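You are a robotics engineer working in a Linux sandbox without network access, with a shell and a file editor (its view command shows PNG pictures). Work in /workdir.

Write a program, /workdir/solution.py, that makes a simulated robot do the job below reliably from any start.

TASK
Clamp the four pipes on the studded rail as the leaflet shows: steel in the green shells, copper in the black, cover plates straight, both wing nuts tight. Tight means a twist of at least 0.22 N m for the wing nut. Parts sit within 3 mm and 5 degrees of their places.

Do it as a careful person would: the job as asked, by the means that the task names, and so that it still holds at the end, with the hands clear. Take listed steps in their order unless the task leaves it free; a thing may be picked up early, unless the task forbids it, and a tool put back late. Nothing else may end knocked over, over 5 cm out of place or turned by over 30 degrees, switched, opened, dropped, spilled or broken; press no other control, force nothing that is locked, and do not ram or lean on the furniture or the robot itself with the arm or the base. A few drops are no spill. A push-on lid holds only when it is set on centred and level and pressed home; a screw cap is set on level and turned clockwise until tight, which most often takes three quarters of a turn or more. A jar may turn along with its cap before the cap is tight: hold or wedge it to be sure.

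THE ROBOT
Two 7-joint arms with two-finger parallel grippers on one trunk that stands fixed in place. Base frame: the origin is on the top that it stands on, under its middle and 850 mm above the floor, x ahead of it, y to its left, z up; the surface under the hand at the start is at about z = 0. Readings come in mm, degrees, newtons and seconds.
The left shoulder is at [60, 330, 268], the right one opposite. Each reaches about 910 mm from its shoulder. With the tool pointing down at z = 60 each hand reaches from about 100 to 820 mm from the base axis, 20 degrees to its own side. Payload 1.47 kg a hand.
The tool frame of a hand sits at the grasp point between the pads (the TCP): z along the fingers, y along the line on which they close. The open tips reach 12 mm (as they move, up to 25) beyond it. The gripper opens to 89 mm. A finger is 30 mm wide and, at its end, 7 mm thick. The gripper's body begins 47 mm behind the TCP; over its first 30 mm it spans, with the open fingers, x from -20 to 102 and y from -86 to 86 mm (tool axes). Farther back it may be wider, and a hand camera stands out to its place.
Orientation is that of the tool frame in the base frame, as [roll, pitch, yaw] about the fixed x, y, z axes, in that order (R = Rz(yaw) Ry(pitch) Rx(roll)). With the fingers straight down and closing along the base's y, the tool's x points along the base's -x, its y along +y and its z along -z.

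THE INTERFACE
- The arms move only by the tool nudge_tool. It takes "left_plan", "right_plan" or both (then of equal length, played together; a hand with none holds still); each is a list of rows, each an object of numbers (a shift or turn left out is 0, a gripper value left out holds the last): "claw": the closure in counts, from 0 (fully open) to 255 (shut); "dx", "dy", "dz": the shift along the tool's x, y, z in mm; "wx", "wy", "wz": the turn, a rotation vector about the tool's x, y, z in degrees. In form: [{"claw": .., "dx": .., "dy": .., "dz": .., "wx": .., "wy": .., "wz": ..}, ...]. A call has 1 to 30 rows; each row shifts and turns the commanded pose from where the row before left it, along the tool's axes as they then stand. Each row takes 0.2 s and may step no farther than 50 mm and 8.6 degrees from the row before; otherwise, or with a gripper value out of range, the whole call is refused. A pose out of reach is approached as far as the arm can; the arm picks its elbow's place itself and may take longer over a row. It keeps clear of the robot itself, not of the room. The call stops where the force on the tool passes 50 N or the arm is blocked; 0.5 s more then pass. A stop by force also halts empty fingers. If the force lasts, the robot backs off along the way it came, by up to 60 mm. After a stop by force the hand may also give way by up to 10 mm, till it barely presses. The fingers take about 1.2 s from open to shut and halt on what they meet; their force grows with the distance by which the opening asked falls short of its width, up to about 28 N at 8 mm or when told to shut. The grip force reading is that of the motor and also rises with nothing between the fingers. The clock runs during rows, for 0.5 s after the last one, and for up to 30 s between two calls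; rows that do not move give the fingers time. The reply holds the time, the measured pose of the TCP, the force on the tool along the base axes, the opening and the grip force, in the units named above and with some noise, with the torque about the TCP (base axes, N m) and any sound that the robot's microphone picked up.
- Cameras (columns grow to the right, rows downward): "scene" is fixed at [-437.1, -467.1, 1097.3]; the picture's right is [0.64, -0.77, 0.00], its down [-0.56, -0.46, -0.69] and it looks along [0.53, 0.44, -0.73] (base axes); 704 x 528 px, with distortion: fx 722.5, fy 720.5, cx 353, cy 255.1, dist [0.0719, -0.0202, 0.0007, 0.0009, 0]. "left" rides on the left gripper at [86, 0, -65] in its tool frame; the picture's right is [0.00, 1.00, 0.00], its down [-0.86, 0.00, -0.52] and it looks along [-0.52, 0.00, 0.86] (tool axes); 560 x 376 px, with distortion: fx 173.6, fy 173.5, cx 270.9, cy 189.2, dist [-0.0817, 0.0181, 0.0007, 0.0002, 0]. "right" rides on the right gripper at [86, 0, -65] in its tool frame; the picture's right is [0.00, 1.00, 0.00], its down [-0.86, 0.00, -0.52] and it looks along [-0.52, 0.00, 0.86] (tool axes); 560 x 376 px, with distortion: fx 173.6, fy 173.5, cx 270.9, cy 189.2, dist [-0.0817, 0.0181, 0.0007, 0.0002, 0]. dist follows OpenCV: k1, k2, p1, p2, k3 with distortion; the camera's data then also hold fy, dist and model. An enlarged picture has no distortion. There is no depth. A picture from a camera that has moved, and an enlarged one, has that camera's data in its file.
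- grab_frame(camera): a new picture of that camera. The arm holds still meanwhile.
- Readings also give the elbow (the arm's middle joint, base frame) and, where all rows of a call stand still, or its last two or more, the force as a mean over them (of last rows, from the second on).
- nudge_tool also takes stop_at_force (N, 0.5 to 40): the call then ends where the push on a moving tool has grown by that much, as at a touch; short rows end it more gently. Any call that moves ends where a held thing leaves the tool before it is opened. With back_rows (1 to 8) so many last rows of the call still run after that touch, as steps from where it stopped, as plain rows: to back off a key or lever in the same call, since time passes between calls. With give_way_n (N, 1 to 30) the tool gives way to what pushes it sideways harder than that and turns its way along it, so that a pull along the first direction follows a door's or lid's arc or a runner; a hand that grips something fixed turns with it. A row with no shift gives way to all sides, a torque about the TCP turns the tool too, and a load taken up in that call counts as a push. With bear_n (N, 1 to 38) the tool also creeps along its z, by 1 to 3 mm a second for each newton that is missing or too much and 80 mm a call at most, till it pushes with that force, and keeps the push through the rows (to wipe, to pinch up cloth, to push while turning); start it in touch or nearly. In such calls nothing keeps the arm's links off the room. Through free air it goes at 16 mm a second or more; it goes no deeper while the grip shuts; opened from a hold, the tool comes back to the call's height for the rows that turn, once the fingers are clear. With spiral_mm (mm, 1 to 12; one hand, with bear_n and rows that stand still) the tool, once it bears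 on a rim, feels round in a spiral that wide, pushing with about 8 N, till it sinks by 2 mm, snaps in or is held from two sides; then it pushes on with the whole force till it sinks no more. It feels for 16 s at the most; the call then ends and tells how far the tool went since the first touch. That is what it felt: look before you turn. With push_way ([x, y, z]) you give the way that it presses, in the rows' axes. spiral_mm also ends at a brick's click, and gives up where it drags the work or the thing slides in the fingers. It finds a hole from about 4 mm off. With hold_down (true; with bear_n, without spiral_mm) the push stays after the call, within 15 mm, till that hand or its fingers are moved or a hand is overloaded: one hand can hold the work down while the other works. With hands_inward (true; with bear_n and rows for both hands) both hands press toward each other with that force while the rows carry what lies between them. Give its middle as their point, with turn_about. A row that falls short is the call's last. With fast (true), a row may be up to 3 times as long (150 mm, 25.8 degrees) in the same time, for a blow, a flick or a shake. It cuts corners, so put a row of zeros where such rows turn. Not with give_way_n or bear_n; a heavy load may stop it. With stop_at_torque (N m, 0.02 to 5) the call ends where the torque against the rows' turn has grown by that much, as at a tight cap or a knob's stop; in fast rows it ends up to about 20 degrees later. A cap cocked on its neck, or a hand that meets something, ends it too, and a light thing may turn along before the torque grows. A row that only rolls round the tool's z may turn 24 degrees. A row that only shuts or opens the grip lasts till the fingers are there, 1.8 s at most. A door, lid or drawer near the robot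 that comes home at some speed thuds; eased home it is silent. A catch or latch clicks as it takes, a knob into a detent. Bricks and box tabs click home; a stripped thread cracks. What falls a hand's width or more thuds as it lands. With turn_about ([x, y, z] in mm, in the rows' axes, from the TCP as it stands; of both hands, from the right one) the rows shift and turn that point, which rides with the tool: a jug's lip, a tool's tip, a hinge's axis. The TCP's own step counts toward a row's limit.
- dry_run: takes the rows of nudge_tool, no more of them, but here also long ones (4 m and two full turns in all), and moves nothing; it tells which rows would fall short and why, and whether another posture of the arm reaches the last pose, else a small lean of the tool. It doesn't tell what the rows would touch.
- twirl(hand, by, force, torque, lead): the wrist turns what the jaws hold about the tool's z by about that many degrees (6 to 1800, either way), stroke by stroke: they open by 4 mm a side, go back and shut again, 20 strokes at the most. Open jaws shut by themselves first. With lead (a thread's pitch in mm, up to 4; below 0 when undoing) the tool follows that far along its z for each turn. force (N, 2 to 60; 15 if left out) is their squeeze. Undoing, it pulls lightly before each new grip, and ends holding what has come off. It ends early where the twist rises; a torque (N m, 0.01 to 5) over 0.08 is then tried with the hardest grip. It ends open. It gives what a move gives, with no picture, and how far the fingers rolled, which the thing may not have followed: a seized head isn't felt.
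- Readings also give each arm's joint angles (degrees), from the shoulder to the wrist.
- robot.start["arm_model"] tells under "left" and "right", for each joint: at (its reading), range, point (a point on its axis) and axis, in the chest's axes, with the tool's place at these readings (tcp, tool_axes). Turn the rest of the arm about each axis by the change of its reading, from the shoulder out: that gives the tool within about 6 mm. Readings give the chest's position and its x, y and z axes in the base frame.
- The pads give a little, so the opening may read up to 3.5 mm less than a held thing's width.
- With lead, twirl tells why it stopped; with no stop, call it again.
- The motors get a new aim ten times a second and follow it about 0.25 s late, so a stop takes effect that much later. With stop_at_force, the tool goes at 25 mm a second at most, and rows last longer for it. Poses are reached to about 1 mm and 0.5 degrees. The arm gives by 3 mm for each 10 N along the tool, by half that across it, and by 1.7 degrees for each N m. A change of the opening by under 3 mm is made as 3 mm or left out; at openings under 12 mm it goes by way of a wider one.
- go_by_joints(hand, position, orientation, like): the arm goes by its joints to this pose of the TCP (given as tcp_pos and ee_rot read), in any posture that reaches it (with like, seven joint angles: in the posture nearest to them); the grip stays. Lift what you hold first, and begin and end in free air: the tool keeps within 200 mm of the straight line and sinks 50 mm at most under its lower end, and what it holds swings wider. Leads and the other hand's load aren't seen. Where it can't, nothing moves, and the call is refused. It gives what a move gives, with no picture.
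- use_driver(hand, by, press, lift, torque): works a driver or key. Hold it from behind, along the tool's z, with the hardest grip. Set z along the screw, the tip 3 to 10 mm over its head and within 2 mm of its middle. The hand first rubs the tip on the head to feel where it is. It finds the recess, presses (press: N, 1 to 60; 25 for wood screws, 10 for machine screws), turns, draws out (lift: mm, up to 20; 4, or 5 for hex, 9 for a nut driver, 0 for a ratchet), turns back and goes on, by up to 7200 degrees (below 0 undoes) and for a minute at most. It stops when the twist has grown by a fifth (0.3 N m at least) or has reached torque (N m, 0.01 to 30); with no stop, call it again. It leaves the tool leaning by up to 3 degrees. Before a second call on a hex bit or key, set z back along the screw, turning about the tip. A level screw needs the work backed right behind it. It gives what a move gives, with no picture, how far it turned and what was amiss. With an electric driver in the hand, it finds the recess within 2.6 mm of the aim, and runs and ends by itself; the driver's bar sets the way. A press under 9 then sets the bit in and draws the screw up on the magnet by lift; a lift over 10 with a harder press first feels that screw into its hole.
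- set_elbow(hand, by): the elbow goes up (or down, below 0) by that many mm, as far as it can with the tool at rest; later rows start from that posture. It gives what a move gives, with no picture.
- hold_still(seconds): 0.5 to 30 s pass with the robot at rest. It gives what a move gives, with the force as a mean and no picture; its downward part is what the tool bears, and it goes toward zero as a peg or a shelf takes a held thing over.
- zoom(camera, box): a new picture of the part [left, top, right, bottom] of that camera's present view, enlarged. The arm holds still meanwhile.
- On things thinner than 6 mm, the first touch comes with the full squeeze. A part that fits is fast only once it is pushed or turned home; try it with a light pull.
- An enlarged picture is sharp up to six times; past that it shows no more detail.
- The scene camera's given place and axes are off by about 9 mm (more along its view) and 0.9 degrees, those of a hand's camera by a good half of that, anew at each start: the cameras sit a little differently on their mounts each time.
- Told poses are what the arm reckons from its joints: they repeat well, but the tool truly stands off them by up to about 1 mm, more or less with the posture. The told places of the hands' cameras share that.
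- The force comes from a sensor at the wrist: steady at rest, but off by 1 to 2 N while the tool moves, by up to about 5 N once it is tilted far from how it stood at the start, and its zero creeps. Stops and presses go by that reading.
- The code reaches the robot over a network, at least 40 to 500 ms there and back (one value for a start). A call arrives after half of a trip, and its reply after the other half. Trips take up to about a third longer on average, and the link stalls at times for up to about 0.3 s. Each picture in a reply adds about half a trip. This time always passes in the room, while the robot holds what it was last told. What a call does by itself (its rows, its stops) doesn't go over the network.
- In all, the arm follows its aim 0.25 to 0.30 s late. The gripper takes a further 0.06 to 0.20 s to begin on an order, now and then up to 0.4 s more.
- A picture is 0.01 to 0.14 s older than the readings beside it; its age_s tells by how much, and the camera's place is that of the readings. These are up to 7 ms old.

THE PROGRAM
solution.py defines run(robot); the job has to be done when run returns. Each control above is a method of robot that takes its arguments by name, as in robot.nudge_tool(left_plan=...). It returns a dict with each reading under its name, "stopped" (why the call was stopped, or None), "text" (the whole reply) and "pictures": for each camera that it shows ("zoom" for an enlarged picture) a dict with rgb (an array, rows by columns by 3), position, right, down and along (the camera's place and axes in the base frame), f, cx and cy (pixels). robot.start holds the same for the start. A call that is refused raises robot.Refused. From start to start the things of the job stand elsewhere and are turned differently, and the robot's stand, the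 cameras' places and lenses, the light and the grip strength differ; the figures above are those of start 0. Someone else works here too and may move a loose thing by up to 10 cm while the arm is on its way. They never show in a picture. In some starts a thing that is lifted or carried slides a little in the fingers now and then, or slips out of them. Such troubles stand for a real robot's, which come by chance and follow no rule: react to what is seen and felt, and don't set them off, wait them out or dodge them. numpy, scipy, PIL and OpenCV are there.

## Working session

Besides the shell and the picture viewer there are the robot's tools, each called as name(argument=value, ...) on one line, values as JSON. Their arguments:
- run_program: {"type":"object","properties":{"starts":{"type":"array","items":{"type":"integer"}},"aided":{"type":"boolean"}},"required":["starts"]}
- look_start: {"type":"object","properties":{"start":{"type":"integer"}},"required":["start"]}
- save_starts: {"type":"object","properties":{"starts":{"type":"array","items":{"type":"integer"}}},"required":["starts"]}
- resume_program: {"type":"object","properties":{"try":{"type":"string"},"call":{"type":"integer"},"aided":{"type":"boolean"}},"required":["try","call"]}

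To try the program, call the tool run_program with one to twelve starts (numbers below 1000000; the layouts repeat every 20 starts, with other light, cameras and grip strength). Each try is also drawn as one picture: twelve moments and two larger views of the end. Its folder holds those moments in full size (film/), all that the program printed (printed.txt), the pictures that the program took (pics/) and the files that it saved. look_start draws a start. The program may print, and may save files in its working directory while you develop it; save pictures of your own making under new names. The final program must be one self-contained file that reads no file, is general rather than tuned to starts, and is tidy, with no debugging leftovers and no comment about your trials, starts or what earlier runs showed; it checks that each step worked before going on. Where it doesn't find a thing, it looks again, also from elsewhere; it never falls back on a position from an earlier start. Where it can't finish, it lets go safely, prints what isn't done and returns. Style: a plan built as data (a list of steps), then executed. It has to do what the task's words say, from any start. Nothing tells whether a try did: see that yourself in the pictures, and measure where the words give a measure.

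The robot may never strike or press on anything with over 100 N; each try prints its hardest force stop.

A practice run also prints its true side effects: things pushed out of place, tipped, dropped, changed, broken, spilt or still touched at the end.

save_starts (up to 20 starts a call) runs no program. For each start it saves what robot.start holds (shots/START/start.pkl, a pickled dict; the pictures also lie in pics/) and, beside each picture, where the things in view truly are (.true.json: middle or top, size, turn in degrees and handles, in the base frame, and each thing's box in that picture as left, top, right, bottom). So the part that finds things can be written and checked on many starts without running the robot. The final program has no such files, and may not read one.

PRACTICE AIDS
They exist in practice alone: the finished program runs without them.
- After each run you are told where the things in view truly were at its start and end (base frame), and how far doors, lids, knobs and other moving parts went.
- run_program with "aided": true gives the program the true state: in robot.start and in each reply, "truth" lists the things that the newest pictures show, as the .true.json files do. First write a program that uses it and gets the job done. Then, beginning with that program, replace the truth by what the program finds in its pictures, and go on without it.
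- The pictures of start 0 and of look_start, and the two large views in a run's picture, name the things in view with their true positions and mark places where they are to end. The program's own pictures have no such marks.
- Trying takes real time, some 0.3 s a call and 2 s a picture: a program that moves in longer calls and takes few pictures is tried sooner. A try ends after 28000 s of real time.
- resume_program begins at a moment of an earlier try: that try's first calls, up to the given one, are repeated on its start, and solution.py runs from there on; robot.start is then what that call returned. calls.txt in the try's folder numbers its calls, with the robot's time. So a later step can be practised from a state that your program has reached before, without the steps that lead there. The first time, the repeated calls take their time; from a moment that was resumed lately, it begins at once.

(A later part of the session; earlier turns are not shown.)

run_program(starts=[200,201,206,209,203], aided=true)

```text
start 200: the program ran to its end; ended at 1004 s after 653 calls; force stops 0; side effects: none; picture: runs/050_start200/film.png
truly, at the start (base frame, mm): green clamp shell middle [257.0, 82.0, 21.0], turned 23.0 degrees; green clamp shell middle [106.0, 45.0, 9.0], turned -2.0 degrees; green clamp shell middle [190.0, -70.0, 21.0], turned -90.0 degrees; green clamp shell middle [190.0, -140.0, 21.0], turned -90.0 degrees; steel pipe middle [290.0, 495.0, 32.0], turned 0.0 degrees; steel pipe middle [290.0, 551.0, 32.0], turned 0.0 degrees; black clamp shell middle [118.0, 175.0, 16.0], turned -87.0 degrees; black clamp shell middle [291.0, 0.0, 19.0], turned -90.0 degrees; black clamp shell middle [291.0, -70.0, 19.0], turned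 -90.0 degrees; black clamp shell middle [291.0, -140.0, 19.0], turned -90.0 degrees; copper pipe middle [290.0, 604.0, 29.0], turned 0.0 degrees; copper pipe middle [290.0, 654.0, 29.0], turned 0.0 degrees; cover plate middle [390.0, -15.0, 24.0], turned -90.0 degrees; cover plate middle [390.0, -80.0, 24.0], turned -90.0 degrees; wing nut middle [503.0, -72.0, 20.0], turned 8.0 degrees; wing nut middle [427.0, -185.0, 10.0], turned 98.0 degrees
truly, at the end (base frame, mm): green clamp shell middle [235.0, 188.0, 125.0], turned 90.0 degrees; green clamp shell middle [235.0, 312.0, 125.0], turned -90.0 degrees; green clamp shell middle [235.0, 187.0, 143.0], turned -90.0 degrees; green clamp shell middle [236.0, 312.0, 143.0], turned -90.0 degrees; steel pipe middle [259.0, 250.0, 134.0], turned 90.0 degrees; steel pipe middle [211.0, 251.0, 134.0], turned -90.0 degrees; black clamp shell middle [235.0, 187.0, 159.0], turned -90.0 degrees; black clamp shell middle [236.0, 312.0, 159.0], turned -90.0 degrees; black clamp shell middle [291.0, -70.0, 19.0], turned -90.0 degrees; black clamp shell middle [291.0, -140.0, 19.0], turned -90.0 degrees; copper pipe middle [255.0, 249.0, 166.0], turned -90.0 degrees; copper pipe middle [215.0, 251.0, 166.0], turned -90.0 degrees; cover plate middle [390.0, -15.0, 24.0], turned -90.0 degrees; cover plate middle [390.0, -80.0, 24.0], turned -90.0 degrees; wing nut middle [500.0, -72.0, 20.0], turned 8.0 degrees; wing nut middle [427.0, -185.0, 10.0], turned 98.0 degrees
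183 LAID steel pipe 6 455 11
248 OK
316 laying: the steel pipe slipped out of the fingers
363 near steel pipe: the steel pipe slipped out of the fingers
394 OK
468 LAID steel pipe 122 419 -50
541 OK
605 LAID steel pipe 100 359 -4
678 OK
834 LAID copper pipe 6 382 74
1004 OK

start 201: the program ran to its end; ended at 1376 s after 688 calls; force stops 0; side effects: none; picture: runs/050_start201/film.png
truly, at the start (base frame, mm): green clamp shell middle [117.0, 170.0, 18.0], turned -42.0 degrees; green clamp shell middle [190.0, -100.0, 21.0], turned -90.0 degrees; green clamp shell middle [190.0, -170.0, 21.0], turned -90.0 degrees; green clamp shell middle [190.0, -240.0, 21.0], turned -90.0 degrees; steel pipe middle [290.0, 395.0, 32.0], turned 0.0 degrees; steel pipe middle [290.0, 451.0, 32.0], turned 0.0 degrees; black clamp shell middle [291.0, -30.0, 19.0], turned -90.0 degrees; black clamp shell middle [312.0, -95.0, 19.0], turned -17.0 degrees; black clamp shell middle [291.0, -170.0, 19.0], turned -90.0 degrees; black clamp shell middle [291.0, -240.0, 19.0], turned -90.0 degrees; copper pipe middle [290.0, 504.0, 29.0], turned 0.0 degrees; copper pipe middle [290.0, 554.0, 29.0], turned 0.0 degrees; cover plate middle [390.0, -115.0, 24.0], turned -90.0 degrees; cover plate middle [390.0, -180.0, 24.0], turned -90.0 degrees; wing nut middle [485.0, -136.0, 20.0], turned 23.0 degrees; wing nut middle [368.0, -286.0, 9.0], turned -138.0 degrees
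truly, at the end (base frame, mm): green clamp shell middle [235.0, 87.0, 125.0], turned -90.0 degrees; green clamp shell middle [235.0, 212.0, 125.0], turned -90.0 degrees; green clamp shell middle [235.0, 87.0, 143.0], turned -90.0 degrees; green clamp shell middle [235.0, 211.0, 143.0], turned -90.0 degrees; steel pipe middle [259.0, 149.0, 134.0], turned -90.0 degrees; steel pipe middle [211.0, 149.0, 134.0], turned 90.0 degrees; black clamp shell middle [236.0, 87.0, 159.0], turned -90.0 degrees; black clamp shell middle [235.0, 212.0, 159.0], turned 90.0 degrees; black clamp shell middle [291.0, -170.0, 19.0], turned -90.0 degrees; black clamp shell middle [291.0, -240.0, 19.0], turned -90.0 degrees; copper pipe middle [255.0, 149.0, 166.0], turned -90.0 degrees; copper pipe middle [215.0, 149.0, 166.0], turned -90.0 degrees; cover plate middle [390.0, -115.0, 24.0], turned -90.0 degrees; cover plate middle [390.0, -180.0, 24.0], turned -90.0 degrees; wing nut middle [485.0, -136.0, 20.0], turned 23.0 degrees; wing nut middle [368.0, -286.0, 9.0], turned -138.0 degrees
236 LAID steel pipe -1 276 4
328 OK
423 LAID steel pipe 69 366 7
565 OK
663 LAID steel pipe 51 349 12
812 OK
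926 LAID steel pipe 66 403 -2
1092 OK
1301 LAID copper pipe -1 335 -7
1375 OK

start 206: the program ran to its end; ended at 1247 s after 726 calls; force stops 0; side effects: none; picture: runs/050_start206/film.png
truly, at the start (base frame, mm): green clamp shell middle [170.0, 237.0, 19.0], turned 108.0 degrees; green clamp shell middle [258.0, 2.0, 21.0], turned 173.0 degrees; green clamp shell middle [240.0, -120.0, 21.0], turned -90.0 degrees; green clamp shell middle [240.0, -190.0, 21.0], turned -90.0 degrees; steel pipe middle [340.0, 445.0, 32.0], turned 0.0 degrees; steel pipe middle [340.0, 501.0, 32.0], turned 0.0 degrees; black clamp shell middle [341.0, 20.0, 19.0], turned -90.0 degrees; black clamp shell middle [423.0, -233.0, 17.0], turned -55.0 degrees; black clamp shell middle [341.0, -120.0, 19.0], turned -90.0 degrees; black clamp shell middle [341.0, -190.0, 19.0], turned -90.0 degrees; copper pipe middle [340.0, 554.0, 29.0], turned 0.0 degrees; copper pipe middle [340.0, 604.0, 29.0], turned 0.0 degrees; cover plate middle [440.0, -65.0, 24.0], turned -90.0 degrees; cover plate middle [440.0, -130.0, 24.0], turned -90.0 degrees; wing nut middle [541.0, -216.0, 20.0], turned -61.0 degrees; wing nut middle [552.0, -156.0, 20.0], turned 152.0 degrees
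truly, at the end (base frame, mm): green clamp shell middle [286.0, 138.0, 125.0], turned 90.0 degrees; green clamp shell middle [285.0, 262.0, 125.0], turned -90.0 degrees; green clamp shell middle [285.0, 138.0, 143.0], turned -90.0 degrees; green clamp shell middle [285.0, 263.0, 143.0], turned -90.0 degrees; steel pipe middle [309.0, 202.0, 134.0], turned 90.0 degrees; steel pipe middle [261.0, 201.0, 134.0], turned 90.0 degrees; black clamp shell middle [285.0, 138.0, 159.0], turned 90.0 degrees; black clamp shell middle [285.0, 262.0, 159.0], turned 90.0 degrees; black clamp shell middle [341.0, -120.0, 19.0], turned -90.0 degrees; black clamp shell middle [341.0, -190.0, 19.0], turned -90.0 degrees; copper pipe middle [265.0, 199.0, 166.0], turned -90.0 degrees; copper pipe middle [305.0, 200.0, 166.0], turned -90.0 degrees; cover plate middle [440.0, -65.0, 24.0], turned -90.0 degrees; cover plate middle [440.0, -130.0, 24.0], turned -90.0 degrees; wing nut middle [541.0, -216.0, 20.0], turned -61.0 degrees; wing nut middle [552.0, -156.0, 20.0], turned 152.0 degrees
99 green shell, grooves up, on the left stud: the fingers did not get hold of the green shell
109 green shell, grooves up, on the left stud: the green shell is not where it was
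224 LAID steel pipe 55 352 -3
243 far steel pipe: the fingers did not get hold of the steel pipe
250 far steel pipe: the fingers did not get hold of the steel pipe
388 OK
467 LAID steel pipe 57 256 3
532 OK
602 LAID steel pipe 22 401 7
672 OK
747 LAID steel pipe 49 305 -4
762 far steel pipe: the steel pipe needs another grip
769 far steel pipe: the steel pipe needs another grip
786 far steel pipe: the fingers did not get hold of the steel pipe
792 far steel pipe: the steel pipe needs another grip
802 far steel pipe: the fingers did not get hold of the steel pipe
810 far steel pipe: the fingers did not get hold of the steel pipe
814 far steel pipe: the steel pipe is not where it was
1014 OK
1179 LAID copper pipe -9 245 3
1247 OK

start 209: the program ran to its end; ended at 893 s after 554 calls; force stops 0; side effects: none; picture: runs/050_start209/film.png
truly, at the start (base frame, mm): green clamp shell middle [167.0, 2.0, 15.0], turned 0.0 degrees; green clamp shell middle [201.0, -125.0, 21.0], turned -70.0 degrees; green clamp shell middle [240.0, -220.0, 21.0], turned -90.0 degrees; green clamp shell middle [240.0, -290.0, 21.0], turned -90.0 degrees; steel pipe middle [340.0, 345.0, 32.0], turned 0.0 degrees; steel pipe middle [340.0, 401.0, 32.0], turned 0.0 degrees; black clamp shell middle [319.0, -63.0, 19.0], turned -36.0 degrees; black clamp shell middle [522.0, -139.0, 19.0], turned 58.0 degrees; black clamp shell middle [341.0, -220.0, 19.0], turned -90.0 degrees; black clamp shell middle [341.0, -290.0, 19.0], turned -90.0 degrees; copper pipe middle [340.0, 454.0, 29.0], turned 0.0 degrees; copper pipe middle [340.0, 504.0, 29.0], turned 0.0 degrees; cover plate middle [440.0, -165.0, 24.0], turned -90.0 degrees; cover plate middle [440.0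, -230.0, 24.0], turned -90.0 degrees; wing nut middle [318.0, -145.0, 20.0], turned 18.0 degrees; wing nut middle [565.0, -232.0, 20.0], turned 88.0 degrees
truly, at the end (base frame, mm): green clamp shell middle [285.0, 38.0, 125.0], turned -90.0 degrees; green clamp shell middle [285.0, 162.0, 125.0], turned 90.0 degrees; green clamp shell middle [285.0, 37.0, 143.0], turned -90.0 degrees; green clamp shell middle [285.0, 162.0, 143.0], turned -90.0 degrees; steel pipe middle [261.0, 99.0, 134.0], turned -90.0 degrees; steel pipe middle [309.0, 100.0, 134.0], turned 90.0 degrees; black clamp shell middle [286.0, 38.0, 159.0], turned -90.0 degrees; black clamp shell middle [286.0, 162.0, 159.0], turned 90.0 degrees; black clamp shell middle [341.0, -220.0, 19.0], turned -90.0 degrees; black clamp shell middle [341.0, -290.0, 19.0], turned -90.0 degrees; copper pipe middle [306.0, 100.0, 166.0], turned -90.0 degrees; copper pipe middle [266.0, 99.0, 166.0], turned -90.0 degrees; cover plate middle [440.0, -165.0, 24.0], turned -90.0 degrees; cover plate middle [440.0, -230.0, 24.0], turned -90.0 degrees; wing nut middle [318.0, -145.0, 20.0], turned 18.0 degrees; wing nut middle [565.0, -232.0, 20.0], turned 88.0 degrees
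173 LAID steel pipe 85 402 -2
235 OK
300 LAID steel pipe 114 302 -1
360 OK
430 LAID steel pipe 18 339 -6
500 OK
580 LAID steel pipe 7 319 3
640 OK
793 LAID copper pipe 33 387 3
893 OK

start 203: the program ran to its end; ended at 1638 s after 1090 calls; force stops 2, the hardest at 50 N; side effects: none; picture: runs/050_start203/film.png
truly, at the start (base frame, mm): green clamp shell middle [121.0, 176.0, 19.0], turned -118.0 degrees; green clamp shell middle [121.0, -103.0, 19.0], turned 110.0 degrees; green clamp shell middle [190.0, -170.0, 21.0], turned -90.0 degrees; green clamp shell middle [190.0, -240.0, 21.0], turned -90.0 degrees; steel pipe middle [290.0, 395.0, 32.0], turned 0.0 degrees; steel pipe middle [290.0, 451.0, 32.0], turned 0.0 degrees; black clamp shell middle [291.0, -30.0, 19.0], turned -90.0 degrees; black clamp shell middle [486.0, -118.0, 19.0], turned -13.0 degrees; black clamp shell middle [291.0, -170.0, 19.0], turned -90.0 degrees; black clamp shell middle [291.0, -240.0, 19.0], turned -90.0 degrees; copper pipe middle [290.0, 504.0, 29.0], turned 0.0 degrees; copper pipe middle [290.0, 554.0, 29.0], turned 0.0 degrees; cover plate middle [390.0, -115.0, 24.0], turned -90.0 degrees; cover plate middle [390.0, -180.0, 24.0], turned -90.0 degrees; wing nut middle [404.0, -288.0, 9.0], turned 146.0 degrees; wing nut middle [496.0, -265.0, 20.0], turned 60.0 degrees
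truly, at the end (base frame, mm): green clamp shell middle [235.0, 88.0, 125.0], turned -90.0 degrees; green clamp shell middle [235.0, 212.0, 125.0], turned 90.0 degrees; green clamp shell middle [235.0, 87.0, 143.0], turned -90.0 degrees; green clamp shell middle [235.0, 212.0, 143.0], turned -90.0 degrees; steel pipe middle [211.0, 151.0, 134.0], turned 90.0 degrees; steel pipe middle [259.0, 149.0, 134.0], turned -90.0 degrees; black clamp shell middle [291.0, -30.0, 19.0], turned -90.0 degrees; black clamp shell middle [235.0, 212.0, 159.0], turned 90.0 degrees; black clamp shell middle [291.0, -170.0, 19.0], turned -90.0 degrees; black clamp shell middle [235.0, 88.0, 159.0], turned -90.0 degrees; copper pipe middle [215.0, 150.0, 166.0], turned -90.0 degrees; copper pipe middle [255.0, 149.0, 166.0], turned -90.0 degrees; cover plate middle [390.0, -115.0, 24.0], turned -90.0 degrees; cover plate middle [390.0, -180.0, 24.0], turned -90.0 degrees; wing nut middle [404.0, -288.0, 9.0], turned 146.0 degrees; wing nut middle [496.0, -265.0, 20.0], turned 60.0 degrees
 far steel pipe: the left arm did not get there: stopped (left hand): the force on the tool passed its limit at 50 N (the readings are from after the stop); the commanded pose is now the measured one
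675 near steel pipe: the steel pipe is not where it was
686 near steel pipe: the steel pipe is not where it was
700 near steel pipe: the steel pipe is not where it was
726 near steel pipe: the left arm did not get there: stopped in row 2 (left hand): the force on the tool changed by as much as was asked; the commanded pose now lies on the row's line, as far along as the tool got
732 near steel pipe: the steel pipe is not where it was
746 near steel pipe: the steel pipe is not where it was
759 near steel pipe: the steel pipe is not where it was
786 near steel pipe: the fingers did not get hold of the steel pipe
795 near steel pipe: the steel pipe is not where it was
817 near steel pipe: the fingers did not get hold of the steel pipe
825 near steel pipe: the steel pipe is not where it was
864 OK
954 LAID steel pipe 87 382 1
1035 OK
1122 LAID steel pipe 117 366 -2
1195 OK
1267 black shell, grooves up, on the left stud: the right arm did not get there: stopped in row 4 (right hand): the force on the tool changed by as much as was asked; the commanded pose now lies on the row's line, as far along as the tool got
1272 black shell, grooves up, on the left stud: the black shell is not where it was
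1291 black shell, grooves up, on the left stud: the fingers did not get hold of the black shell
1299 black shell, grooves up, on the left stud: the fingers did not get hold of the black shell
1305 black shell, grooves up, on the left stud: the black shell needs another grip
1327 black shell, grooves up, on the left stud: the black shell is not where it was
1361 black shell, grooves up, on the left stud: the fingers did not get hold of the black shell
1366 black shell, grooves up, on the left stud: the black shell needs another grip
1372 black shell, grooves up, on the left stud: the black shell needs another grip
1379 black shell, grooves up, on the left stud: the black shell is not where it was
1388 black shell, grooves up, on the left stud: the black shell needs another grip
1395 black shell, grooves up, on the left stud: the black shell needs another grip
1411 black shell, grooves up, on the left stud: the fingers did not get hold of the black shell
1449 black shell, grooves up, on the right stud: the black shell is not where it was
1579 LAID copper pipe -7 410 6
1638 OK
```

```bash
cd /workdir; cat runs/050_start203/printed.txt | cut -c1-200 | head -30; cat runs/042_start203/printed.txt | grep -v Done | cut -c1-200; grep -n "camera\|rail \[" runs/050_start203/log.txt | head; grep -n "50 N" runs/050_start203/moves.txt | cut -c1-220
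```

```text
184 LAID steel pipe 46 277 -5
314 OK
396 LAID steel pipe 85 280 3
506 far steel pipe: the fingers did not get hold of the steel pipe
523 far steel pipe: the fingers did not get hold of the steel pipe
529 far steel pipe: the fingers did not get hold of the steel pipe
541 far steel pipe: the fingers did not get hold of the steel pipe
553 far steel pipe: the fingers did not get hold of the steel pipe
560 far steel pipe: the fingers did not get hold of the steel pipe
566 far steel pipe: the steel pipe needs another grip
576 far steel pipe: the fingers did not get hold of the steel pipe
582 far steel pipe: the steel pipe needs another grip
584 far steel pipe: no steel pipe can be taken
624 far steel pipe: the left arm did not get there: stopped (left hand): the force on the tool passed its limit at 50 N (the readings are from after the stop); the commanded pose is now the measured o
675 near steel pipe: the steel pipe is not where it was
686 near steel pipe: the steel pipe is not where it was
700 near steel pipe: the steel pipe is not where it was
726 near steel pipe: the left arm did not get there: stopped in row 2 (left hand): the force on the tool changed by as much as was asked; the commanded pose now lies on the row's line, as far along as
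732 near steel pipe: the steel pipe is not where it was
746 near steel pipe: the steel pipe is not where it was
759 near steel pipe: the steel pipe is not where it was
786 near steel pipe: the fingers did not get hold of the steel pipe
795 near steel pipe: the steel pipe is not where it was
817 near steel pipe: the fingers did not get hold of the steel pipe
825 near steel pipe: the steel pipe is not where it was
864 OK
954 LAID steel pipe 87 382 1
1035 OK
1122 LAID steel pipe 117 366 -2
1195 OK
black shell, grooves down, on the left stud: the fingers did not get hold of the black shell
black shell, grooves down, on the left stud: the black shell is not where it was
1:  camera right [-2.   4.9 -0.4  0.1 -0.   0.2]
2:  camera left [ 3.1  0.4 10.4  0.2  0.3 -0.4]
3:  rail ['v006_viewrail-r', 'v007_viewrail-r', 'v008_viewrail-r', 'v009_viewrail-r'] [235.3 150.   -1.1] -0.4 q 0.36
4:  rail ['v006_viewrail-r', 'v007_viewrail-r', 'v008_viewrail-r', 'v009_viewrail-r'] [235.3 150.1  -1.1] -0.4 q 0.36
5:  rail ['v006_viewrail-r', 'v007_viewrail-r', 'v008_viewrail-r', 'v009_viewrail-r'] [235.3 149.9  -1.3] -0.1 q 0.39
6:  rail ['v010_viewrail-l', 'v011_viewrail-l', 'v012_viewrail-l', 'v013_viewrail-l'] [234.7 149.7  -0.7] -0.2 q 0.37
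7:  rail ['v010_viewrail-l', 'v011_viewrail-l', 'v012_viewrail-l', 'v013_viewrail-l'] [234.7 149.7  -0.7] -0.2 q 0.37
8:  rail ['v010_viewrail-l', 'v011_viewrail-l', 'v012_viewrail-l', 'v013_viewrail-l'] [234.8 149.8  -0.8] -0.0 q 0.38
39:  rail ['v042_measuremounted-l-green'] [234.1 149.8  -0. ] -0.2 q 0.34
50:  rail ['v046_measuremounted-r-green'] [234.5 150.1   0. ] 0.2 q 0.25
289:405 624 l go_by [ 27. -17.  27. 119.  -1.  89. -37.] [264.6  52.7 303.9] 24.8 [ 0.3 -1.3  1.4] -0.01 stopped (left hand): the force on the tool passed its limit at 50 N (the readings are from after the stop); the com
292:408 629 l go_by [ -6.  -3.  -8. 124.  -4.  66. -13.] [462.  448.6 199.4] 24.8 [ 0.  -0.2 -1.5] -0.02 stopped (left hand): the force on the tool passed its limit at 50 N (the readings are from after the stop); the com
```

```bash
cd /workdir && awk '/call .* LAID steel pipe 85/{f=1} f&&/## 864/{exit} f' runs/050_start203/log.txt | grep -v "   cap" | cut -c1-200; sed -n 283,296p runs/050_start203/moves.txt | cut -c1-170
```

```text
## 396 call 268 LAID steel pipe 85 280 3
  identify v080_discover-l-steel [ 55. 301.  32.] -> [ 52.3 305.9  32.5] yaw 3.4 up [ 0. -0.  1.] q 0.00 err [-33.4  32.9  -7.5] (yaw 180.0 tilt 23)
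  locate steel pipe [ 94.4 271.1  30. ] 0.0 -> [ 85.7 273.6  38.7] yaw -0.1 pitch 0.7 q 1.54 err [-0.   0.6 -1.3] (yaw 180.0 tilt 23)
 rake 278 steel pipe [ 55.6 245.6  32.5] left by [-120.    0.   -0.] tool z [ 0.11 -0.58 -0.8 ] y [ 0.03  0.81 -0.58] end [179.2 240.2  44.3] [ 0.11 -0.58 -0.8 ] 
    move 283 {'stop_at_force': 3} [  1.4  -8.3 -11.8] turn 0 gap 0 F [0.2 0.6 0.6] T [-0.06  0.02 -0.02] 2.0s stopped in row 7 (left hand): the force on the tool changed by as much
  raked to [ 55.6 245.6  32.5]
  identify v087_discover-l-steel [ 55. 245.  32.] -> [ 56.3 244.7  32.5] yaw 0.2 up [ 0. -0.  1.] q 0.75 err [ 0.6 -0.3  0.5] (yaw 180.0 tilt 0)
  identify v088_discover-l-steel [ 55. 301.  32.] -> [ 58.  289.6  32.5] yaw -4.3 up [ 0. -0.  1.] q 0.00 err [-27.7  16.5  -7.5] (yaw 180.0 tilt 23)
 rake 290 steel pipe [ 56.3 244.7  32.5] left by [-150.   -1.   -0.] tool z [-0.04 -0.67 -0.74] y [ 0.98  0.13 -0.18] end [171.5 237.1  48. ] [-0.04 -0.67 -0.74] 
    move 296 {'stop_at_force': 3} [ -0.7 -10.4 -11.1] turn 0 gap 0 F [-0.4  1.   0.9] T [-0.09  0.01  0.01] 2.0s stopped in row 7 (left hand): the force on the tool changed by as much
  raked to [ 56.3 244.7  32.5]
  identify v090_discover-l-steel [ 55. 245.  32.] -> [ 55.7 246.4  32.5] yaw -0.1 up [ 0. -0.  1.] q 0.27 err [-0.   1.3  0.5] (yaw 180.0 tilt 0)
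  identify v091_discover-l-steel [ 55. 301.  32.] -> [ 43.8 296.6  32.5] yaw -3.6 up [ 0. -0.  1.] q 0.00 err [-42.   23.5  -7.5] (yaw 180.0 tilt 23)
 rake 304 steel pipe [ 85.7 273.6  38.7] left by [30. -0.  0.] tool z [ 0.13  0.05 -0.99] y [-0.98 -0.12 -0.13] end [-34.6 283.7  44.1] [ 0.13  0.05 -0.99] 
  raked to [103.6 273.4  38.4]
  identify v093_discover-l-steel [ 55. 301.  32.] -> [ 53.8 294.6  32.5] yaw -2.6 up [ 0. -0.  1.] q 0.00 err [-1.9 49.5  0.5] (yaw 180.0 tilt 0)
  locate steel pipe [116.2 269.5  30. ] 0.0 -> [117.8 273.9  22.8] yaw -0.2 pitch 7.5 q 1.15 err [  4.1   0.9 -17.2] (yaw -180.0 tilt 22)
 take 328 steel pipe [ 55.7 246.4  32.5] left FINAL w 25.0 o 41 at [ 1.   0.  -3.6] lean 15 -> 15 goal [ 24.   -0.  134.1] tip 0
  identify v099_remeasure-l-steel [ 56. 246.  32.] -> [ 55.7 245.4  32.5] yaw -0.3 up [ 0. -0.  1.] q 1.12 err [-0.   0.3  0.5] (yaw 180.0 tilt 0)
    move 334 {'stop_at_force': 5} [  3.5   0.4 -13.6] turn 0 gap 41 F [ 0.4 -0.6  1.9] T [0.08 0.08 0.  ] 1.7s stopped in row 6 (left hand): the force on the tool changed by as much
## 506 call 335 far steel pipe: the fingers did not get hold of the steel pipe
 take 335 steel pipe [ 55.7 245.4  32.5] left FINAL w 25.0 o 41 at [ 1.   0.  -3.6] lean 15 -> 15 goal [ 24.   -0.  134.1] tip 0
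  identify v100_remeasure-l-steel [ 56. 245.  32.] -> [ 55.6 245.1  32.5] yaw -0.4 up [ 0. -0.  1.] q 0.44 err [-0.2  0.   0.5] (yaw 180.0 tilt 0)
    move 343 {'stop_at_force': 5} [  4.1  -0.2 -13.8] turn -0 gap 41 F [-0.5 -0.3  1.6] T [0.09 0.08 0.03] 1.7s stopped in row 5 (left hand): the force on the tool changed by as much
## 523 call 344 far steel pipe: the fingers did not get hold of the steel pipe
 take 344 steel pipe [ 55.6 245.1  32.5] left FINAL w 25.0 o 41 at [ 1.   0.  -3.6] lean 15 -> 15 goal [ 24.   -0.  134.1] tip 0
  identify v101_remeasure-l-steel [ 56. 245.  32.] -> [ 55.7 245.1  32.5] yaw -0.4 up [ 0. -0.  1.] q 0.47 err [-0.   0.   0.5] (yaw 180.0 tilt 0)
    move 348 {'stop_at_force': 5} [  3.4   0.4 -12.6] turn -0 gap 41 F [-0.4 -1.2  2.6] T [0.1  0.09 0.03] 1.7s stopped in row 6 (left hand): the force on the tool changed by as much
## 529 call 349 far steel pipe: the fingers did not get hold of the steel pipe
 take 349 steel pipe [ 55.7 245.1  32.5] left FINAL w 25.0 o 41 at [ 1.   0.  -3.6] lean 15 -> 15 goal [ 24.   -0.  134.1] tip 0
  identify v102_remeasure-l-steel [ 56. 245.  32.] -> [ 55.6 245.1  32.5] yaw -0.4 up [ 0. -0.  1.] q 1.18 err [-0.2  0.   0.5] (yaw 180.0 tilt 0)
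    move 354 {'stop_at_force': 5} [  3.9   0.3 -13.9] turn 0 gap 41 F [ 0.  -0.5  1.3] T [0.11 0.1  0.02] 1.8s stopped in row 6 (left hand): the force on the tool changed by as much
## 541 call 355 far steel pipe: the fingers did not get hold of the steel pipe
 take 355 steel pipe [ 55.6 245.1  32.5] left FINAL w 25.0 o 41 at [-16.    0.   -1.7] lean 15 -> 15 goal [ 24.   -0.  134.1] tip 0
  identify v103_remeasure-l-steel [ 56. 245.  32.] -> [ 55.8 245.1  32.5] yaw -0.4 up [ 0. -0.  1.] q 0.45 err [0.1 0.  0.5] (yaw 180.0 tilt 0)
    move 361 {'stop_at_force': 5} [ -3.2   0.  -12.3] turn 0 gap 41 F [-0.8 -0.4  0.7] T [0.04 0.02 0.  ] 1.6s stopped in row 5 (left hand): the force on the tool changed by as much
## 553 call 362 far steel pipe: the fingers did not get hold of the steel pipe
 take 362 steel pipe [ 55.8 245.1  32.5] left FINAL w 25.0 o 41 at [-16.    0.   -1.7] lean 15 -> 15 goal [ 24.   -0.  134.1] tip 0
  identify v104_remeasure-l-steel [ 56. 245.  32.] -> [ 55.8 244.4  32.5] yaw -0.6 up [ 0. -0.  1.] q 0.48 err [ 0.1 -0.7  0.5] (yaw 180.0 tilt 0)
    move 366 {'stop_at_force': 5} [ -4.2  -0.4 -12.3] turn 0 gap 41 F [-1.  -0.5  0.8] T [0.03 0.03 0.02] 1.6s stopped in row 5 (left hand): the force on the tool changed by as much
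## 560 call 367 far steel pipe: the fingers did not get hold of the steel pipe
 take 367 steel pipe [117.8 273.9  22.8] left FINAL w 25.0 o 41 at [100.    0.   -7.8] lean 7 -> 0 goal [ 24.   -0.  134.1] tip 0
  identify v105_remeasure-l-steel [118. 274.  23.] -> [102.5 274.3  20.8] yaw -0.5 up [0.13 0.   0.99] q 0.44 err [-10.2   1.3 -19.2] (yaw -180.0 tilt 25)
## 566 call 370 far steel pipe: the steel pipe needs another grip
 take 371 steel pipe [ 55.8 244.4  32.5] left FINAL w 25.0 o 33 at [-0.5  0.  -1.8] lean 15 -> 15 goal [ 24.   -0.  134.1] tip 0
  identify v106_remeasure-l-steel [ 56. 244.  32.] -> [ 56.1 245.2  32.5] yaw -0.4 up [ 0. -0.  1.] q 0.85 err [0.4 0.2 0.5] (yaw 180.0 tilt 0)
    move 377 {'stop_at_force': 5} [ -2.1   0.3 -10.4] turn -0 gap 33 F [-0.4 -0.2  0.4] T [ 0.02  0.05 -0.01] 1.5s stopped in row 5 (left hand): the force on the tool changed by as much
## 576 call 378 far steel pipe: the fingers did not get hold of the steel pipe
 take 378 steel pipe [102.5 274.3  20.8] left FINAL w 25.0 o 41 at [82.3  0.  -1.8] lean 8 -> 15 goal [ 24.   -0.  134.1] tip 0
  identify v107_remeasure-l-steel [102. 274.  21.] -> [ 99.3 274.7  20.3] yaw -0.5 up [0.13 0.   0.99] q 0.53 err [-13.4   1.6 -19.7] (yaw -180.0 tilt 25)
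## 582 call 382 far steel pipe: the steel pipe needs another grip
## 584 call 383 far steel pipe: no steel pipe can be taken
  identify v109_discover-l-steel [ 55. 245.  32.] -> [ 56.6 244.7  32.5] yaw -0.4 up [ 0. -0.  1.] q 0.55 err [ 0.8 -0.3  0.5] (yaw 180.0 tilt 0)
  identify v110_discover-l-steel [ 55. 301.  32.] -> [ 61.8 302.9  32.5] yaw -2.8 up [ 0. -0.  1.] q 0.00 err [ 6.  57.9  0.5] (yaw 180.0 tilt 0)
  locate steel pipe [103.2 274.2  30. ] 0.0 -> [112.1 272.7  38.2] yaw 0.0 pitch 6.8 q 1.51 err [ 0.4 -0.3 -1.8] (yaw -180.0 tilt 25)
 take 395 steel pipe [112.1 272.7  38.2] left FINAL w 25.0 o 41 at [82.3  0.  -1.8] lean 8 -> 15 goal [ 24.   -0.  134.1] tip 0
  identify v116_remeasure-l-steel [112. 273.  38.] -> [109.9 272.7  37.9] yaw 0.0 up [0.12 0.   0.99] q 0.55 err [-1.8 -0.3 -2.1] (yaw -180.0 tilt 25)
  gap 25.3 force [ 0.2 -0.1 -0.1] [-0.   0.   0.2  0.  -0.1  0. ]
  in hand 116 [0. 0. 0.] [0. 0. 0.] gap 25.3 err [-1.8 -0.7 -2.1] (yaw 179.0 tilt 25)
    move 405 {} [  4.7  -9.1 -99.1] turn 0 gap 25 F [ 0.3 -1.3  1.4] T [ 0.05  0.02 -0.01] 1.3s stopped (left hand): the force on the tool passed its limit at 50 N (t
## 624 call 405 far steel pipe: the left arm did not get there: stopped (left hand): the force on the tool passed its limit at 50 N (the readings are from after the stop); the commanded pose is now th
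    move 408 {} [  25.6  -53.8 -217.7] turn 2 gap 25 F [ 0.  -0.2 -1.5] T [-0.02  0.   -0.02] 1.6s stopped (left hand): the force on the tool passed its limit at 50 N (t
    move 409 {'stop_at_force': 4.0} [0.3 0.3 0.1] turn -0 gap 25 F [ 0.1 -0.3 -2. ] T [ 0.03 -0.01 -0.01] 1.1s stopped in row 3 (left hand): the force on the tool changed by as much
  release at [141.5 300.7 165.3] [ 0.1 -0.3 -2. ]
  identify v118_discover-l-steel [ 55. 301.  32.] -> [ 45.8 302.9  32.5] yaw -0.3 up [ 0. -0.  1.] q 0.05 err [-9.9 57.9  0.5] (yaw 180.0 tilt 0)
  locate steel pipe [241.6 290.8  30. ] 168.0 -> [242.  289.8  23.8] yaw 168.0 pitch 0.0 q 0.53 err [  6.3  -6.3 -50.2] (yaw 172.0 tilt 33)
 take 421 steel pipe [ 56.6 244.7  32.5] left FINAL w 25.0 o 41 at [-1.   0.  -3.7] lean 15 -> 15 goal [ 24.   -0.  134.1] tip 0
  identify v124_remeasure-l-steel [ 57. 245.  32.] -> [ 56.1 245.1  32.5] yaw -0.6 up [ 0. -0.  1.] q 1.01 err [0.4 0.  0.5] (yaw 180.0 tilt 0)
  gap 24.8 force [-0.4 -0.5  0. ] [ 1.   0.  -0.6  0.  -0.1  0. ]
  in hand 124 [0. 0. 0.] [0. 0. 0.] gap 24.8 err [0.4 0.2 0.5] (yaw 180.0 tilt 0)
  in hand 124 [0. 0. 0.] [0. 0. 0.] gap 24.8 err [ 0.3 -0.8  0.8] (yaw 90.0 tilt 0)
    move 435 {'bear_n': 6} [  0.2   0.  -12. ] turn 0 gap 25 F [ 1.5 -0.3  4.7] T [ 0.14  0.05 -0.01] 3.3s 
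  release at [ 23.2  -0.2 134.2] [ 1.5 -0.3  4.7]
  on rail v125_measuremounted-l-steel [-0.4 -0.8  0.   0.   0.   0.4] q 1.62 err [-0.2  0.1  0.1] (yaw 90.0 tilt 0)
  rail ['v125_measuremounted-l-steel'] [234.6 150.1  -0. ] 0.0 q 0.35
 take 439 steel pipe [242.  289.8  23.8] left FINAL w 25.0 o 41 at [ 0.   0.  -7.8] lean 0 -> 0 goal [-24.    0.  134.1] tip 0
  identify v126_remeasure-l-steel [242. 290.  24.] -> [241.  290.5  23.8] yaw 168.7 up [0. 0. 1.] q 0.04 err [  5.2  -5.6 -50.2] (yaw 172.0 tilt 33)
## 675 call 444 near steel pipe: the steel pipe is not where it was
  identify v128_discover-l-steel [ 55. 245.  32.] -> [ 56.1 237.7  32.5] yaw 1.2 up [ 0. -0.  1.] q 0.07 err [-179.6  -58.3  -41.5] (yaw 172.0 tilt 33)
  identify v129_discover-l-steel [ 55. 301.  32.] -> [ 56.6 300.9  32.5] yaw 1.7 up [ 0. -0.  1.] q 0.04 err [-179.1    4.9  -41.5] (yaw 172.0 tilt 33)
  locate steel pipe [240.5 288.9  30. ] 168.0 -> [240.5 287.9  22. ] yaw 168.0 pitch 0.0 q 0.32 err [  4.7  -8.1 -52. ] (yaw 172.0 tilt 33)
 take 455 steel pipe [240.5 287.9  22. ] left FINAL w 25.0 o 41 at [ 0.   0.  -7.8] lean 0 -> 0 goal [-24.    0.  134.1] tip 0
  identify v135_remeasure-l-steel [240. 288.  22.] -> [237.8 289.9  22. ] yaw 167.8 up [0. 0. 1.] q 0.03 err [  2.1  -6.2 -52. ] (yaw 172.0 tilt 33)
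## 686 call 457 near steel pipe: the steel pipe is not where it was
  identify v137_discover-l-steel [ 55. 245.  32.] -> [ 55.1 237.4  32.5] yaw -4.6 up [ 0. -0.  1.] q 0.00 err [-180.6  -58.6  -41.5] (yaw 172.0 tilt 33)
  identify v138_discover-l-steel [ 55. 301.  32.] -> [ 56.2 300.9  32.5] yaw 1.1 up [ 0. -0.  1.] q 0.00 err [-179.5    4.8  -41.5] (yaw 172.0 tilt 33)
  locate steel pipe [236.  280.6  30. ] 165.0 -> [238.9 277.4  28.8] yaw 165.0 pitch 0.0 q 0.65 err [  3.2 -18.7 -45.2] (yaw 172.0 tilt 33)
 take 468 steel pipe [238.9 277.4  28.8] left FINAL w 25.0 o 41 at [ 0.   0.  -7.8] lean 0 -> 0 goal [-24.    0.  134.1] tip 0
  identify v144_remeasure-l-steel [239. 277.  29.] -> [235.8 279.8  28.8] yaw 163.2 up [0. 0. 1.] q 0.03 err [  9.1  -8.3 -42.2] (yaw 164.0 tilt 29)
## 700 call 471 near steel pipe: the steel pipe is not where it was
  identify v146_discover-l-steel [ 55. 245.  32.] -> [ 55.2 243.2  32.5] yaw 0.4 up [ 0. -0.  1.] q 0.05 err [-171.5  -44.8  -38.5] (yaw 164.0 tilt 29)
  identify v147_discover-l-steel [ 55. 301.  32.] -> [ 55.7 299.9  32.5] yaw 1.1 up [ 0. -0.  1.] q 0.04 err [-171.    11.9  -38.5] (yaw 164.0 tilt 29)
  locate steel pipe [216.5 280.5  30. ] 159.0 -> [227.6 275.   24.5] yaw 159.0 pitch 0.0 q 0.20 err [  0.9 -13.1 -46.5] (yaw 164.0 tilt 29)
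  identify v154_discover-l-steel [ 55. 245.  32.] -> [ 53.9 236.4  32.5] yaw -4.8 up [ 0. -0.  1.] q 0.00 err [-172.8  -51.7  -38.5] (yaw 164.0 tilt 29)
  identify v155_discover-l-steel [ 55. 301.  32.] -> [ 65.  306.6  32.5] yaw 3.4 up [ 0. -0.  1.] q 0.01 err [-161.7   18.5  -38.5] (yaw 164.0 tilt 29)
  locate steel pipe [220.8 262.3  30. ] 150.0 -> [220.4 260.9  24.5] yaw 150.0 pitch 0.0 q 0.47 err [ -6.4 -27.2 -46.5] (yaw 164.0 tilt 29)
 take 494 steel pipe [220.4 260.9  24.5] left FINAL w 25.0 o 33 at [-1.   0.  -3.7] lean 15 -> 15 goal [-24.    0.  134.1] tip 0
  identify v161_remeasure-l-steel [220. 261.  24.] -> [217.7 258.   24.5] yaw 148.5 up [0. 0. 1.] q 0.47 err [ -9.  -30.1 -46.5] (yaw 164.0 tilt 29)
    move 498 {'stop_at_force': 7} [ 0.  -0.7 -2.2] turn 0 gap 32 F [ 0.  -0.2  0.5] T [ 0.03  0.04 -0.01] 1.4s stopped in row 2 (left hand): the force on the tool changed by as much
## 726 call 498 near steel pipe: the left arm did not get there: stopped in row 2 (left hand): the force on the tool changed by as much as was asked; the commanded pose now lies on the row's line, as 
 take 498 steel pipe [217.7 258.   24.5] left FINAL w 25.0 o 33 at [-1.   0.  -3.7] lean 15 -> 15 goal [-24.    0.  134.1] tip 0
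  identify v162_remeasure-l-steel [218. 258.  24.] -> [222.  262.6  24.5] yaw 149.0 up [0. 0. 1.] q 0.11 err [ -3.7 -24.5 -46.5] (yaw 163.0 tilt 25)
## 732 call 501 near steel pipe: the steel pipe is not where it was
  identify v164_discover-l-steel [ 55. 245.  32.] -> [ 42.5 247.8  32.5] yaw 0.9 up [ 0. -0.  1.] q 0.06 err [-183.2  -39.3  -38.5] (yaw 163.0 tilt 25)
  identify v165_discover-l-steel [ 55. 301.  32.] -> [ 42.4 302.7  32.5] yaw 3.1 up [ 0. -0.  1.] q 0.06 err [-183.3   15.6  -38.5] (yaw 163.0 tilt 25)
  locate steel pipe [223.3 283.4  30. ] 162.0 -> [229.4 282.   22.6] yaw 162.0 pitch 0.0 q 0.41 err [  3.7  -5.  -48.4] (yaw 163.0 tilt 25)
 take 513 steel pipe [229.4 282.   22.6] left FINAL w 25.0 o 41 at [ 0.   0.  -7.8] lean 0 -> 0 goal [-24.    0.  134.1] tip 0
  identify v171_remeasure-l-steel [229. 282.  23.] -> [228.8 282.2  22.6] yaw 161.7 up [0. 0. 1.] q 0.03 err [  3.1  -4.9 -48.4] (yaw 163.0 tilt 25)
## 746 call 516 near steel pipe: the steel pipe is not where it was
  identify v173_discover-l-steel [ 55. 245.  32.] -> [ 53.1 244.2  32.5] yaw 0.2 up [ 0. -0.  1.] q 0.05 err [-172.6  -42.8  -38.5] (yaw 163.0 tilt 25)
  identify v174_discover-l-steel [ 55. 301.  32.] -> [ 53.4 301.1  32.5] yaw 1.1 up [ 0. -0.  1.] q 0.05 err [-172.3   14.   -38.5] (yaw 163.0 tilt 25)
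  locate steel pipe [218.8 274.9  30. ] 156.0 -> [225.6 273.1  22.6] yaw 156.0 pitch 0.0 q 0.22 err [ -0.1 -13.9 -48.4] (yaw 163.0 tilt 25)
 take 528 steel pipe [225.6 273.1  22.6] left FINAL w 25.0 o 41 at [ 0.   0.  -7.8] lean 0 -> 0 goal [-24.    0.  134.1] tip 0
  identify v180_remeasure-l-steel [226. 273.  23.] -> [219.6 264.9  22.6] yaw 155.7 up [0. 0. 1.] q 0.03 err [ -3.1  -9.2 -46.4] (yaw 160.0 tilt 45)
## 759 call 531 near steel pipe: the steel pipe is not where it was
  identify v182_discover-l-steel [ 55. 245.  32.] -> [ 57.1 249.4  32.5] yaw 0.1 up [ 0. -0.  1.] q 0.00 err [-165.6  -24.7  -36.5] (yaw 160.0 tilt 45)
  identify v183_discover-l-steel [ 55. 301.  32.] -> [ 51.9 297.9  32.5] yaw -1.3 up [ 0. -0.  1.] q 0.00 err [-170.8   23.9  -36.5] (yaw 160.0 tilt 45)
  locate steel pipe [223.9 270.7  30. ] 159.0 -> [225.3 268.6  22.6] yaw 159.0 pitch 0.0 q 0.59 err [  2.5  -5.5 -46.4] (yaw 160.0 tilt 45)
 take 543 steel pipe [225.3 268.6  22.6] left FINAL w 25.0 o 41 at [-1.   0.  -3.7] lean 15 -> 15 goal [-24.    0.  134.1] tip 0
  identify v189_remeasure-l-steel [225. 269.  23.] -> [225.3 267.3  22.6] yaw 159.2 up [0. 0. 1.] q 0.85 err [  2.6  -6.7 -46.4] (yaw 160.0 tilt 45)
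## 786 call 551 near steel pipe: the fingers did not get hold of the steel pipe
 take 552 steel pipe [225.3 267.3  22.6] left FINAL w 25.0 o 33 at [-1.   0.  -3.7] lean 15 -> 15 goal [-24.    0.  134.1] tip 0
  identify v190_remeasure-l-steel [225. 267.  23.] -> [226.4 269.9  22.6] yaw 157.5 up [0. 0. 1.] q 0.08 err [  6.7   5.9 -45.4] (yaw 153.0 tilt 61)
## 795 call 556 near steel pipe: the steel pipe is not where it was
  identify v192_discover-l-steel [ 55. 245.  32.] -> [ 60.5 252.2  32.5] yaw 3.6 up [ 0. -0.  1.] q 0.00 err [-159.3  -11.9  -35.5] (yaw 153.0 tilt 61)
  identify v193_discover-l-steel [ 55. 301.  32.] -> [ 64.9 296.6  32.5] yaw -0.8 up [ 0. -0.  1.] q 0.01 err [-154.8   32.5  -35.5] (yaw 153.0 tilt 61)
  locate steel pipe [213.1 249.4  30. ] 147.0 -> [218.7 252.8  25.9] yaw 147.5 pitch -1.1 q 0.60 err [ -1.  -11.2 -42.1] (yaw 153.0 tilt 61)
 take 569 steel pipe [218.7 252.8  25.9] left FINAL w 25.0 o 41 at [14.6  0.  -3.6] lean 16 -> 15 goal [-24.    0.  134.1] tip 0
  identify v199_remeasure-l-steel [219. 253.  26.] -> [216.8 249.3  26. ] yaw 147.8 up [-0.02  0.    1.  ] q 0.58 err [ -2.9 -14.8 -42. ] (yaw 153.0 tilt 61)
    move 574 {'stop_at_force': 5} [ 1.3 -1.5 -7.4] turn -0 gap 40 F [0.6 0.2 0.4] T [ 0.04  0.06 -0.02] 1.3s stopped in row 4 (left hand): the force on the tool changed by as much
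## 817 call 575 near steel pipe: the fingers did not get hold of the steel pipe
 take 576 steel pipe [216.8 249.3  26. ] left FINAL w 25.0 o 33 at [14.6  0.  -3.6] lean 16 -> 15 goal [-24.    0.  134.1] tip 0
  identify v200_remeasure-l-steel [217. 249.  26.] -> [214.8 251.2  25.9] yaw 142.3 up [-0.02 -0.    1.  ] q 0.11 err [ -3.9  -5.8 -32.1] (yaw 146.0 tilt 52)
## 825 call 580 near steel pipe: the steel pipe is not where it was
  identify v202_discover-l-steel [ 55. 245.  32.] -> [ 65.9 243.9  32.5] yaw 0.2 up [ 0. -0.  1.] q 0.00 err [-152.8  -13.2  -25.5] (yaw 146.0 tilt 52)
  identify v203_discover-l-steel [ 55. 301.  32.] -> [ 40.2 303.6  32.5] yaw -0.4 up [ 0. -0.  1.] q 0.00 err [-178.5   46.5  -25.5] (yaw 146.0 tilt 52)
  locate steel pipe [220.7 262.8  30. ] 150.0 -> [217.8 257.6  57.9] yaw 146.6 pitch -18.1 q 1.67 err [-1.   0.6 -0.1] (yaw 146.0 tilt 52)
 take 593 steel pipe [217.8 257.6  57.9] left FINAL w 25.0 o 41 at [ 0.   0.  -7.8] lean 18 -> 0 goal [-24.    0.  134.1] tip 0
  identify v209_remeasure-l-steel [218. 258.  58.] -> [218.3 257.1  58.2] yaw 146.8 up [-0.32 -0.01  0.95] q 0.75 err [-0.5  0.   0.2] (yaw 146.0 tilt 52)
  gap 24.8 force [0.2 0.  0.6] [-0.9  0.  -0.4  0.  -0.1  0. ]
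  in hand 209 [0. 0. 0.] [0. 0. 0.] gap 24.8 err [-0.4  0.1  0.2] (yaw 146.0 tilt 52)
  in hand 209 [0. 0. 0.] [0. 0. 0.] gap 24.8 err [-0.6  0.4 -0.3] (yaw 90.0 tilt 49)
    move 606 {'bear_n': 6} [  0.2  -0.3 -11.8] turn -0 gap 25 F [1.2 0.  4.3] T [ 0.06  0.01 -0.01] 3.2s 
  release at [-24.3  -0.7 133.8] [1.2 0.  4.3]
  on rail v210_measuremounted-l-steel [ 0.4  0.6  0.  -0.  -0.   0.1] q 1.51 err [-0.5  0.6  0.1] (yaw 90.0 tilt 49)
  rail ['v210_measuremounted-l-steel'] [234.4 150.2  -0. ] 0.2 q 0.42
399 613 l nudge stop_a [ -9.   1.  -4. 137.  -2.  50. -12.] [434.7 422.9 100.4] 41.3 [-0.5 -0.2 -0.6] -0.01 
400 616 l nudge stop_a [ -9.   4.  -4. 139.  -2.  44. -12.] [429.9 422.9  70.7] 41.3 [ 0.  -0.2 -0.3] -0.02 
401 617 l nudge [ -9.   4.  -4. 139.  -2.  44. -12.] [430.8 422.2  70.8] 25.3 [ 0.2 -0.1 -0.1] -0.04 
402 618 l nudge [ -9.  -1.  -4. 137.  -2.  52. -12.] [430.8 422.1 115.6] 24.8 [ 0.1 -0.3 -1.7] 0.01 
403 620 l go_by [-23. -18. -10. 127. -10.  83.  -8.] [318.2 542.7 266.1] 24.8 [ 0.1 -0.1 -2.5] -0.02 
404 622 l go_by [ 26. -17.  26. 103.  -2. 105. -40.] [259.9  61.8 403. ] 24.8 [ 0.3 -0.7 -2. ] -0.01 
405 624 l go_by [ 27. -17.  27. 119.  -1.  89. -37.] [264.6  52.7 303.9] 24.8 [ 0.3 -1.3  1.4] -0.01 stopped (left hand): the force on the tool passed its limit at 50 N (
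406 626 l nudge [ 27. -17.  27. 111.  -2.  96. -38.] [264.1  52.2 347.9] 24.8 [ 0.3 -0.5 -1.9] 0.0 
407 628 l go_by [ -9.  -9. -11.  95.  -7.  95. -18.] [436.4 502.4 417.1] 24.8 [ 0.2 -0.2 -2.3] -0.02 
408 629 l go_by [ -6.  -3.  -8. 124.  -4.  66. -13.] [462.  448.6 199.4] 24.8 [ 0.  -0.2 -1.5] -0.02 stopped (left hand): the force on the tool passed its limit at 50 N (
409 630 l nudge stop_a [ -6.  -3.  -8. 124.  -4.  66. -13.] [462.3 448.9 199.5] 24.8 [ 0.1 -0.3 -2. ] -0.01 stopped in row 3 (left hand): the force on the tool changed by
410 632 l nudge [ -6.  -3.  -8. 124.  -4.  66. -13.] [462.5 448.9 199.8] 32.3 [ 0.1 -0.1 -0.4] -0.01 
411 633 l nudge [ -6.  -5.  -8. 117.  -4.  75. -14.] [461.7 449.1 254.4] 32.3 [-0.1 -0.4 -0.4] -0.02 
412 634 l go_by [ -8. -15. -10. 131.  -3.  63. -16.] [433.4 453.8 233.4] 32.3 [ 0.2 -0.3  0.3] -0.01 
```

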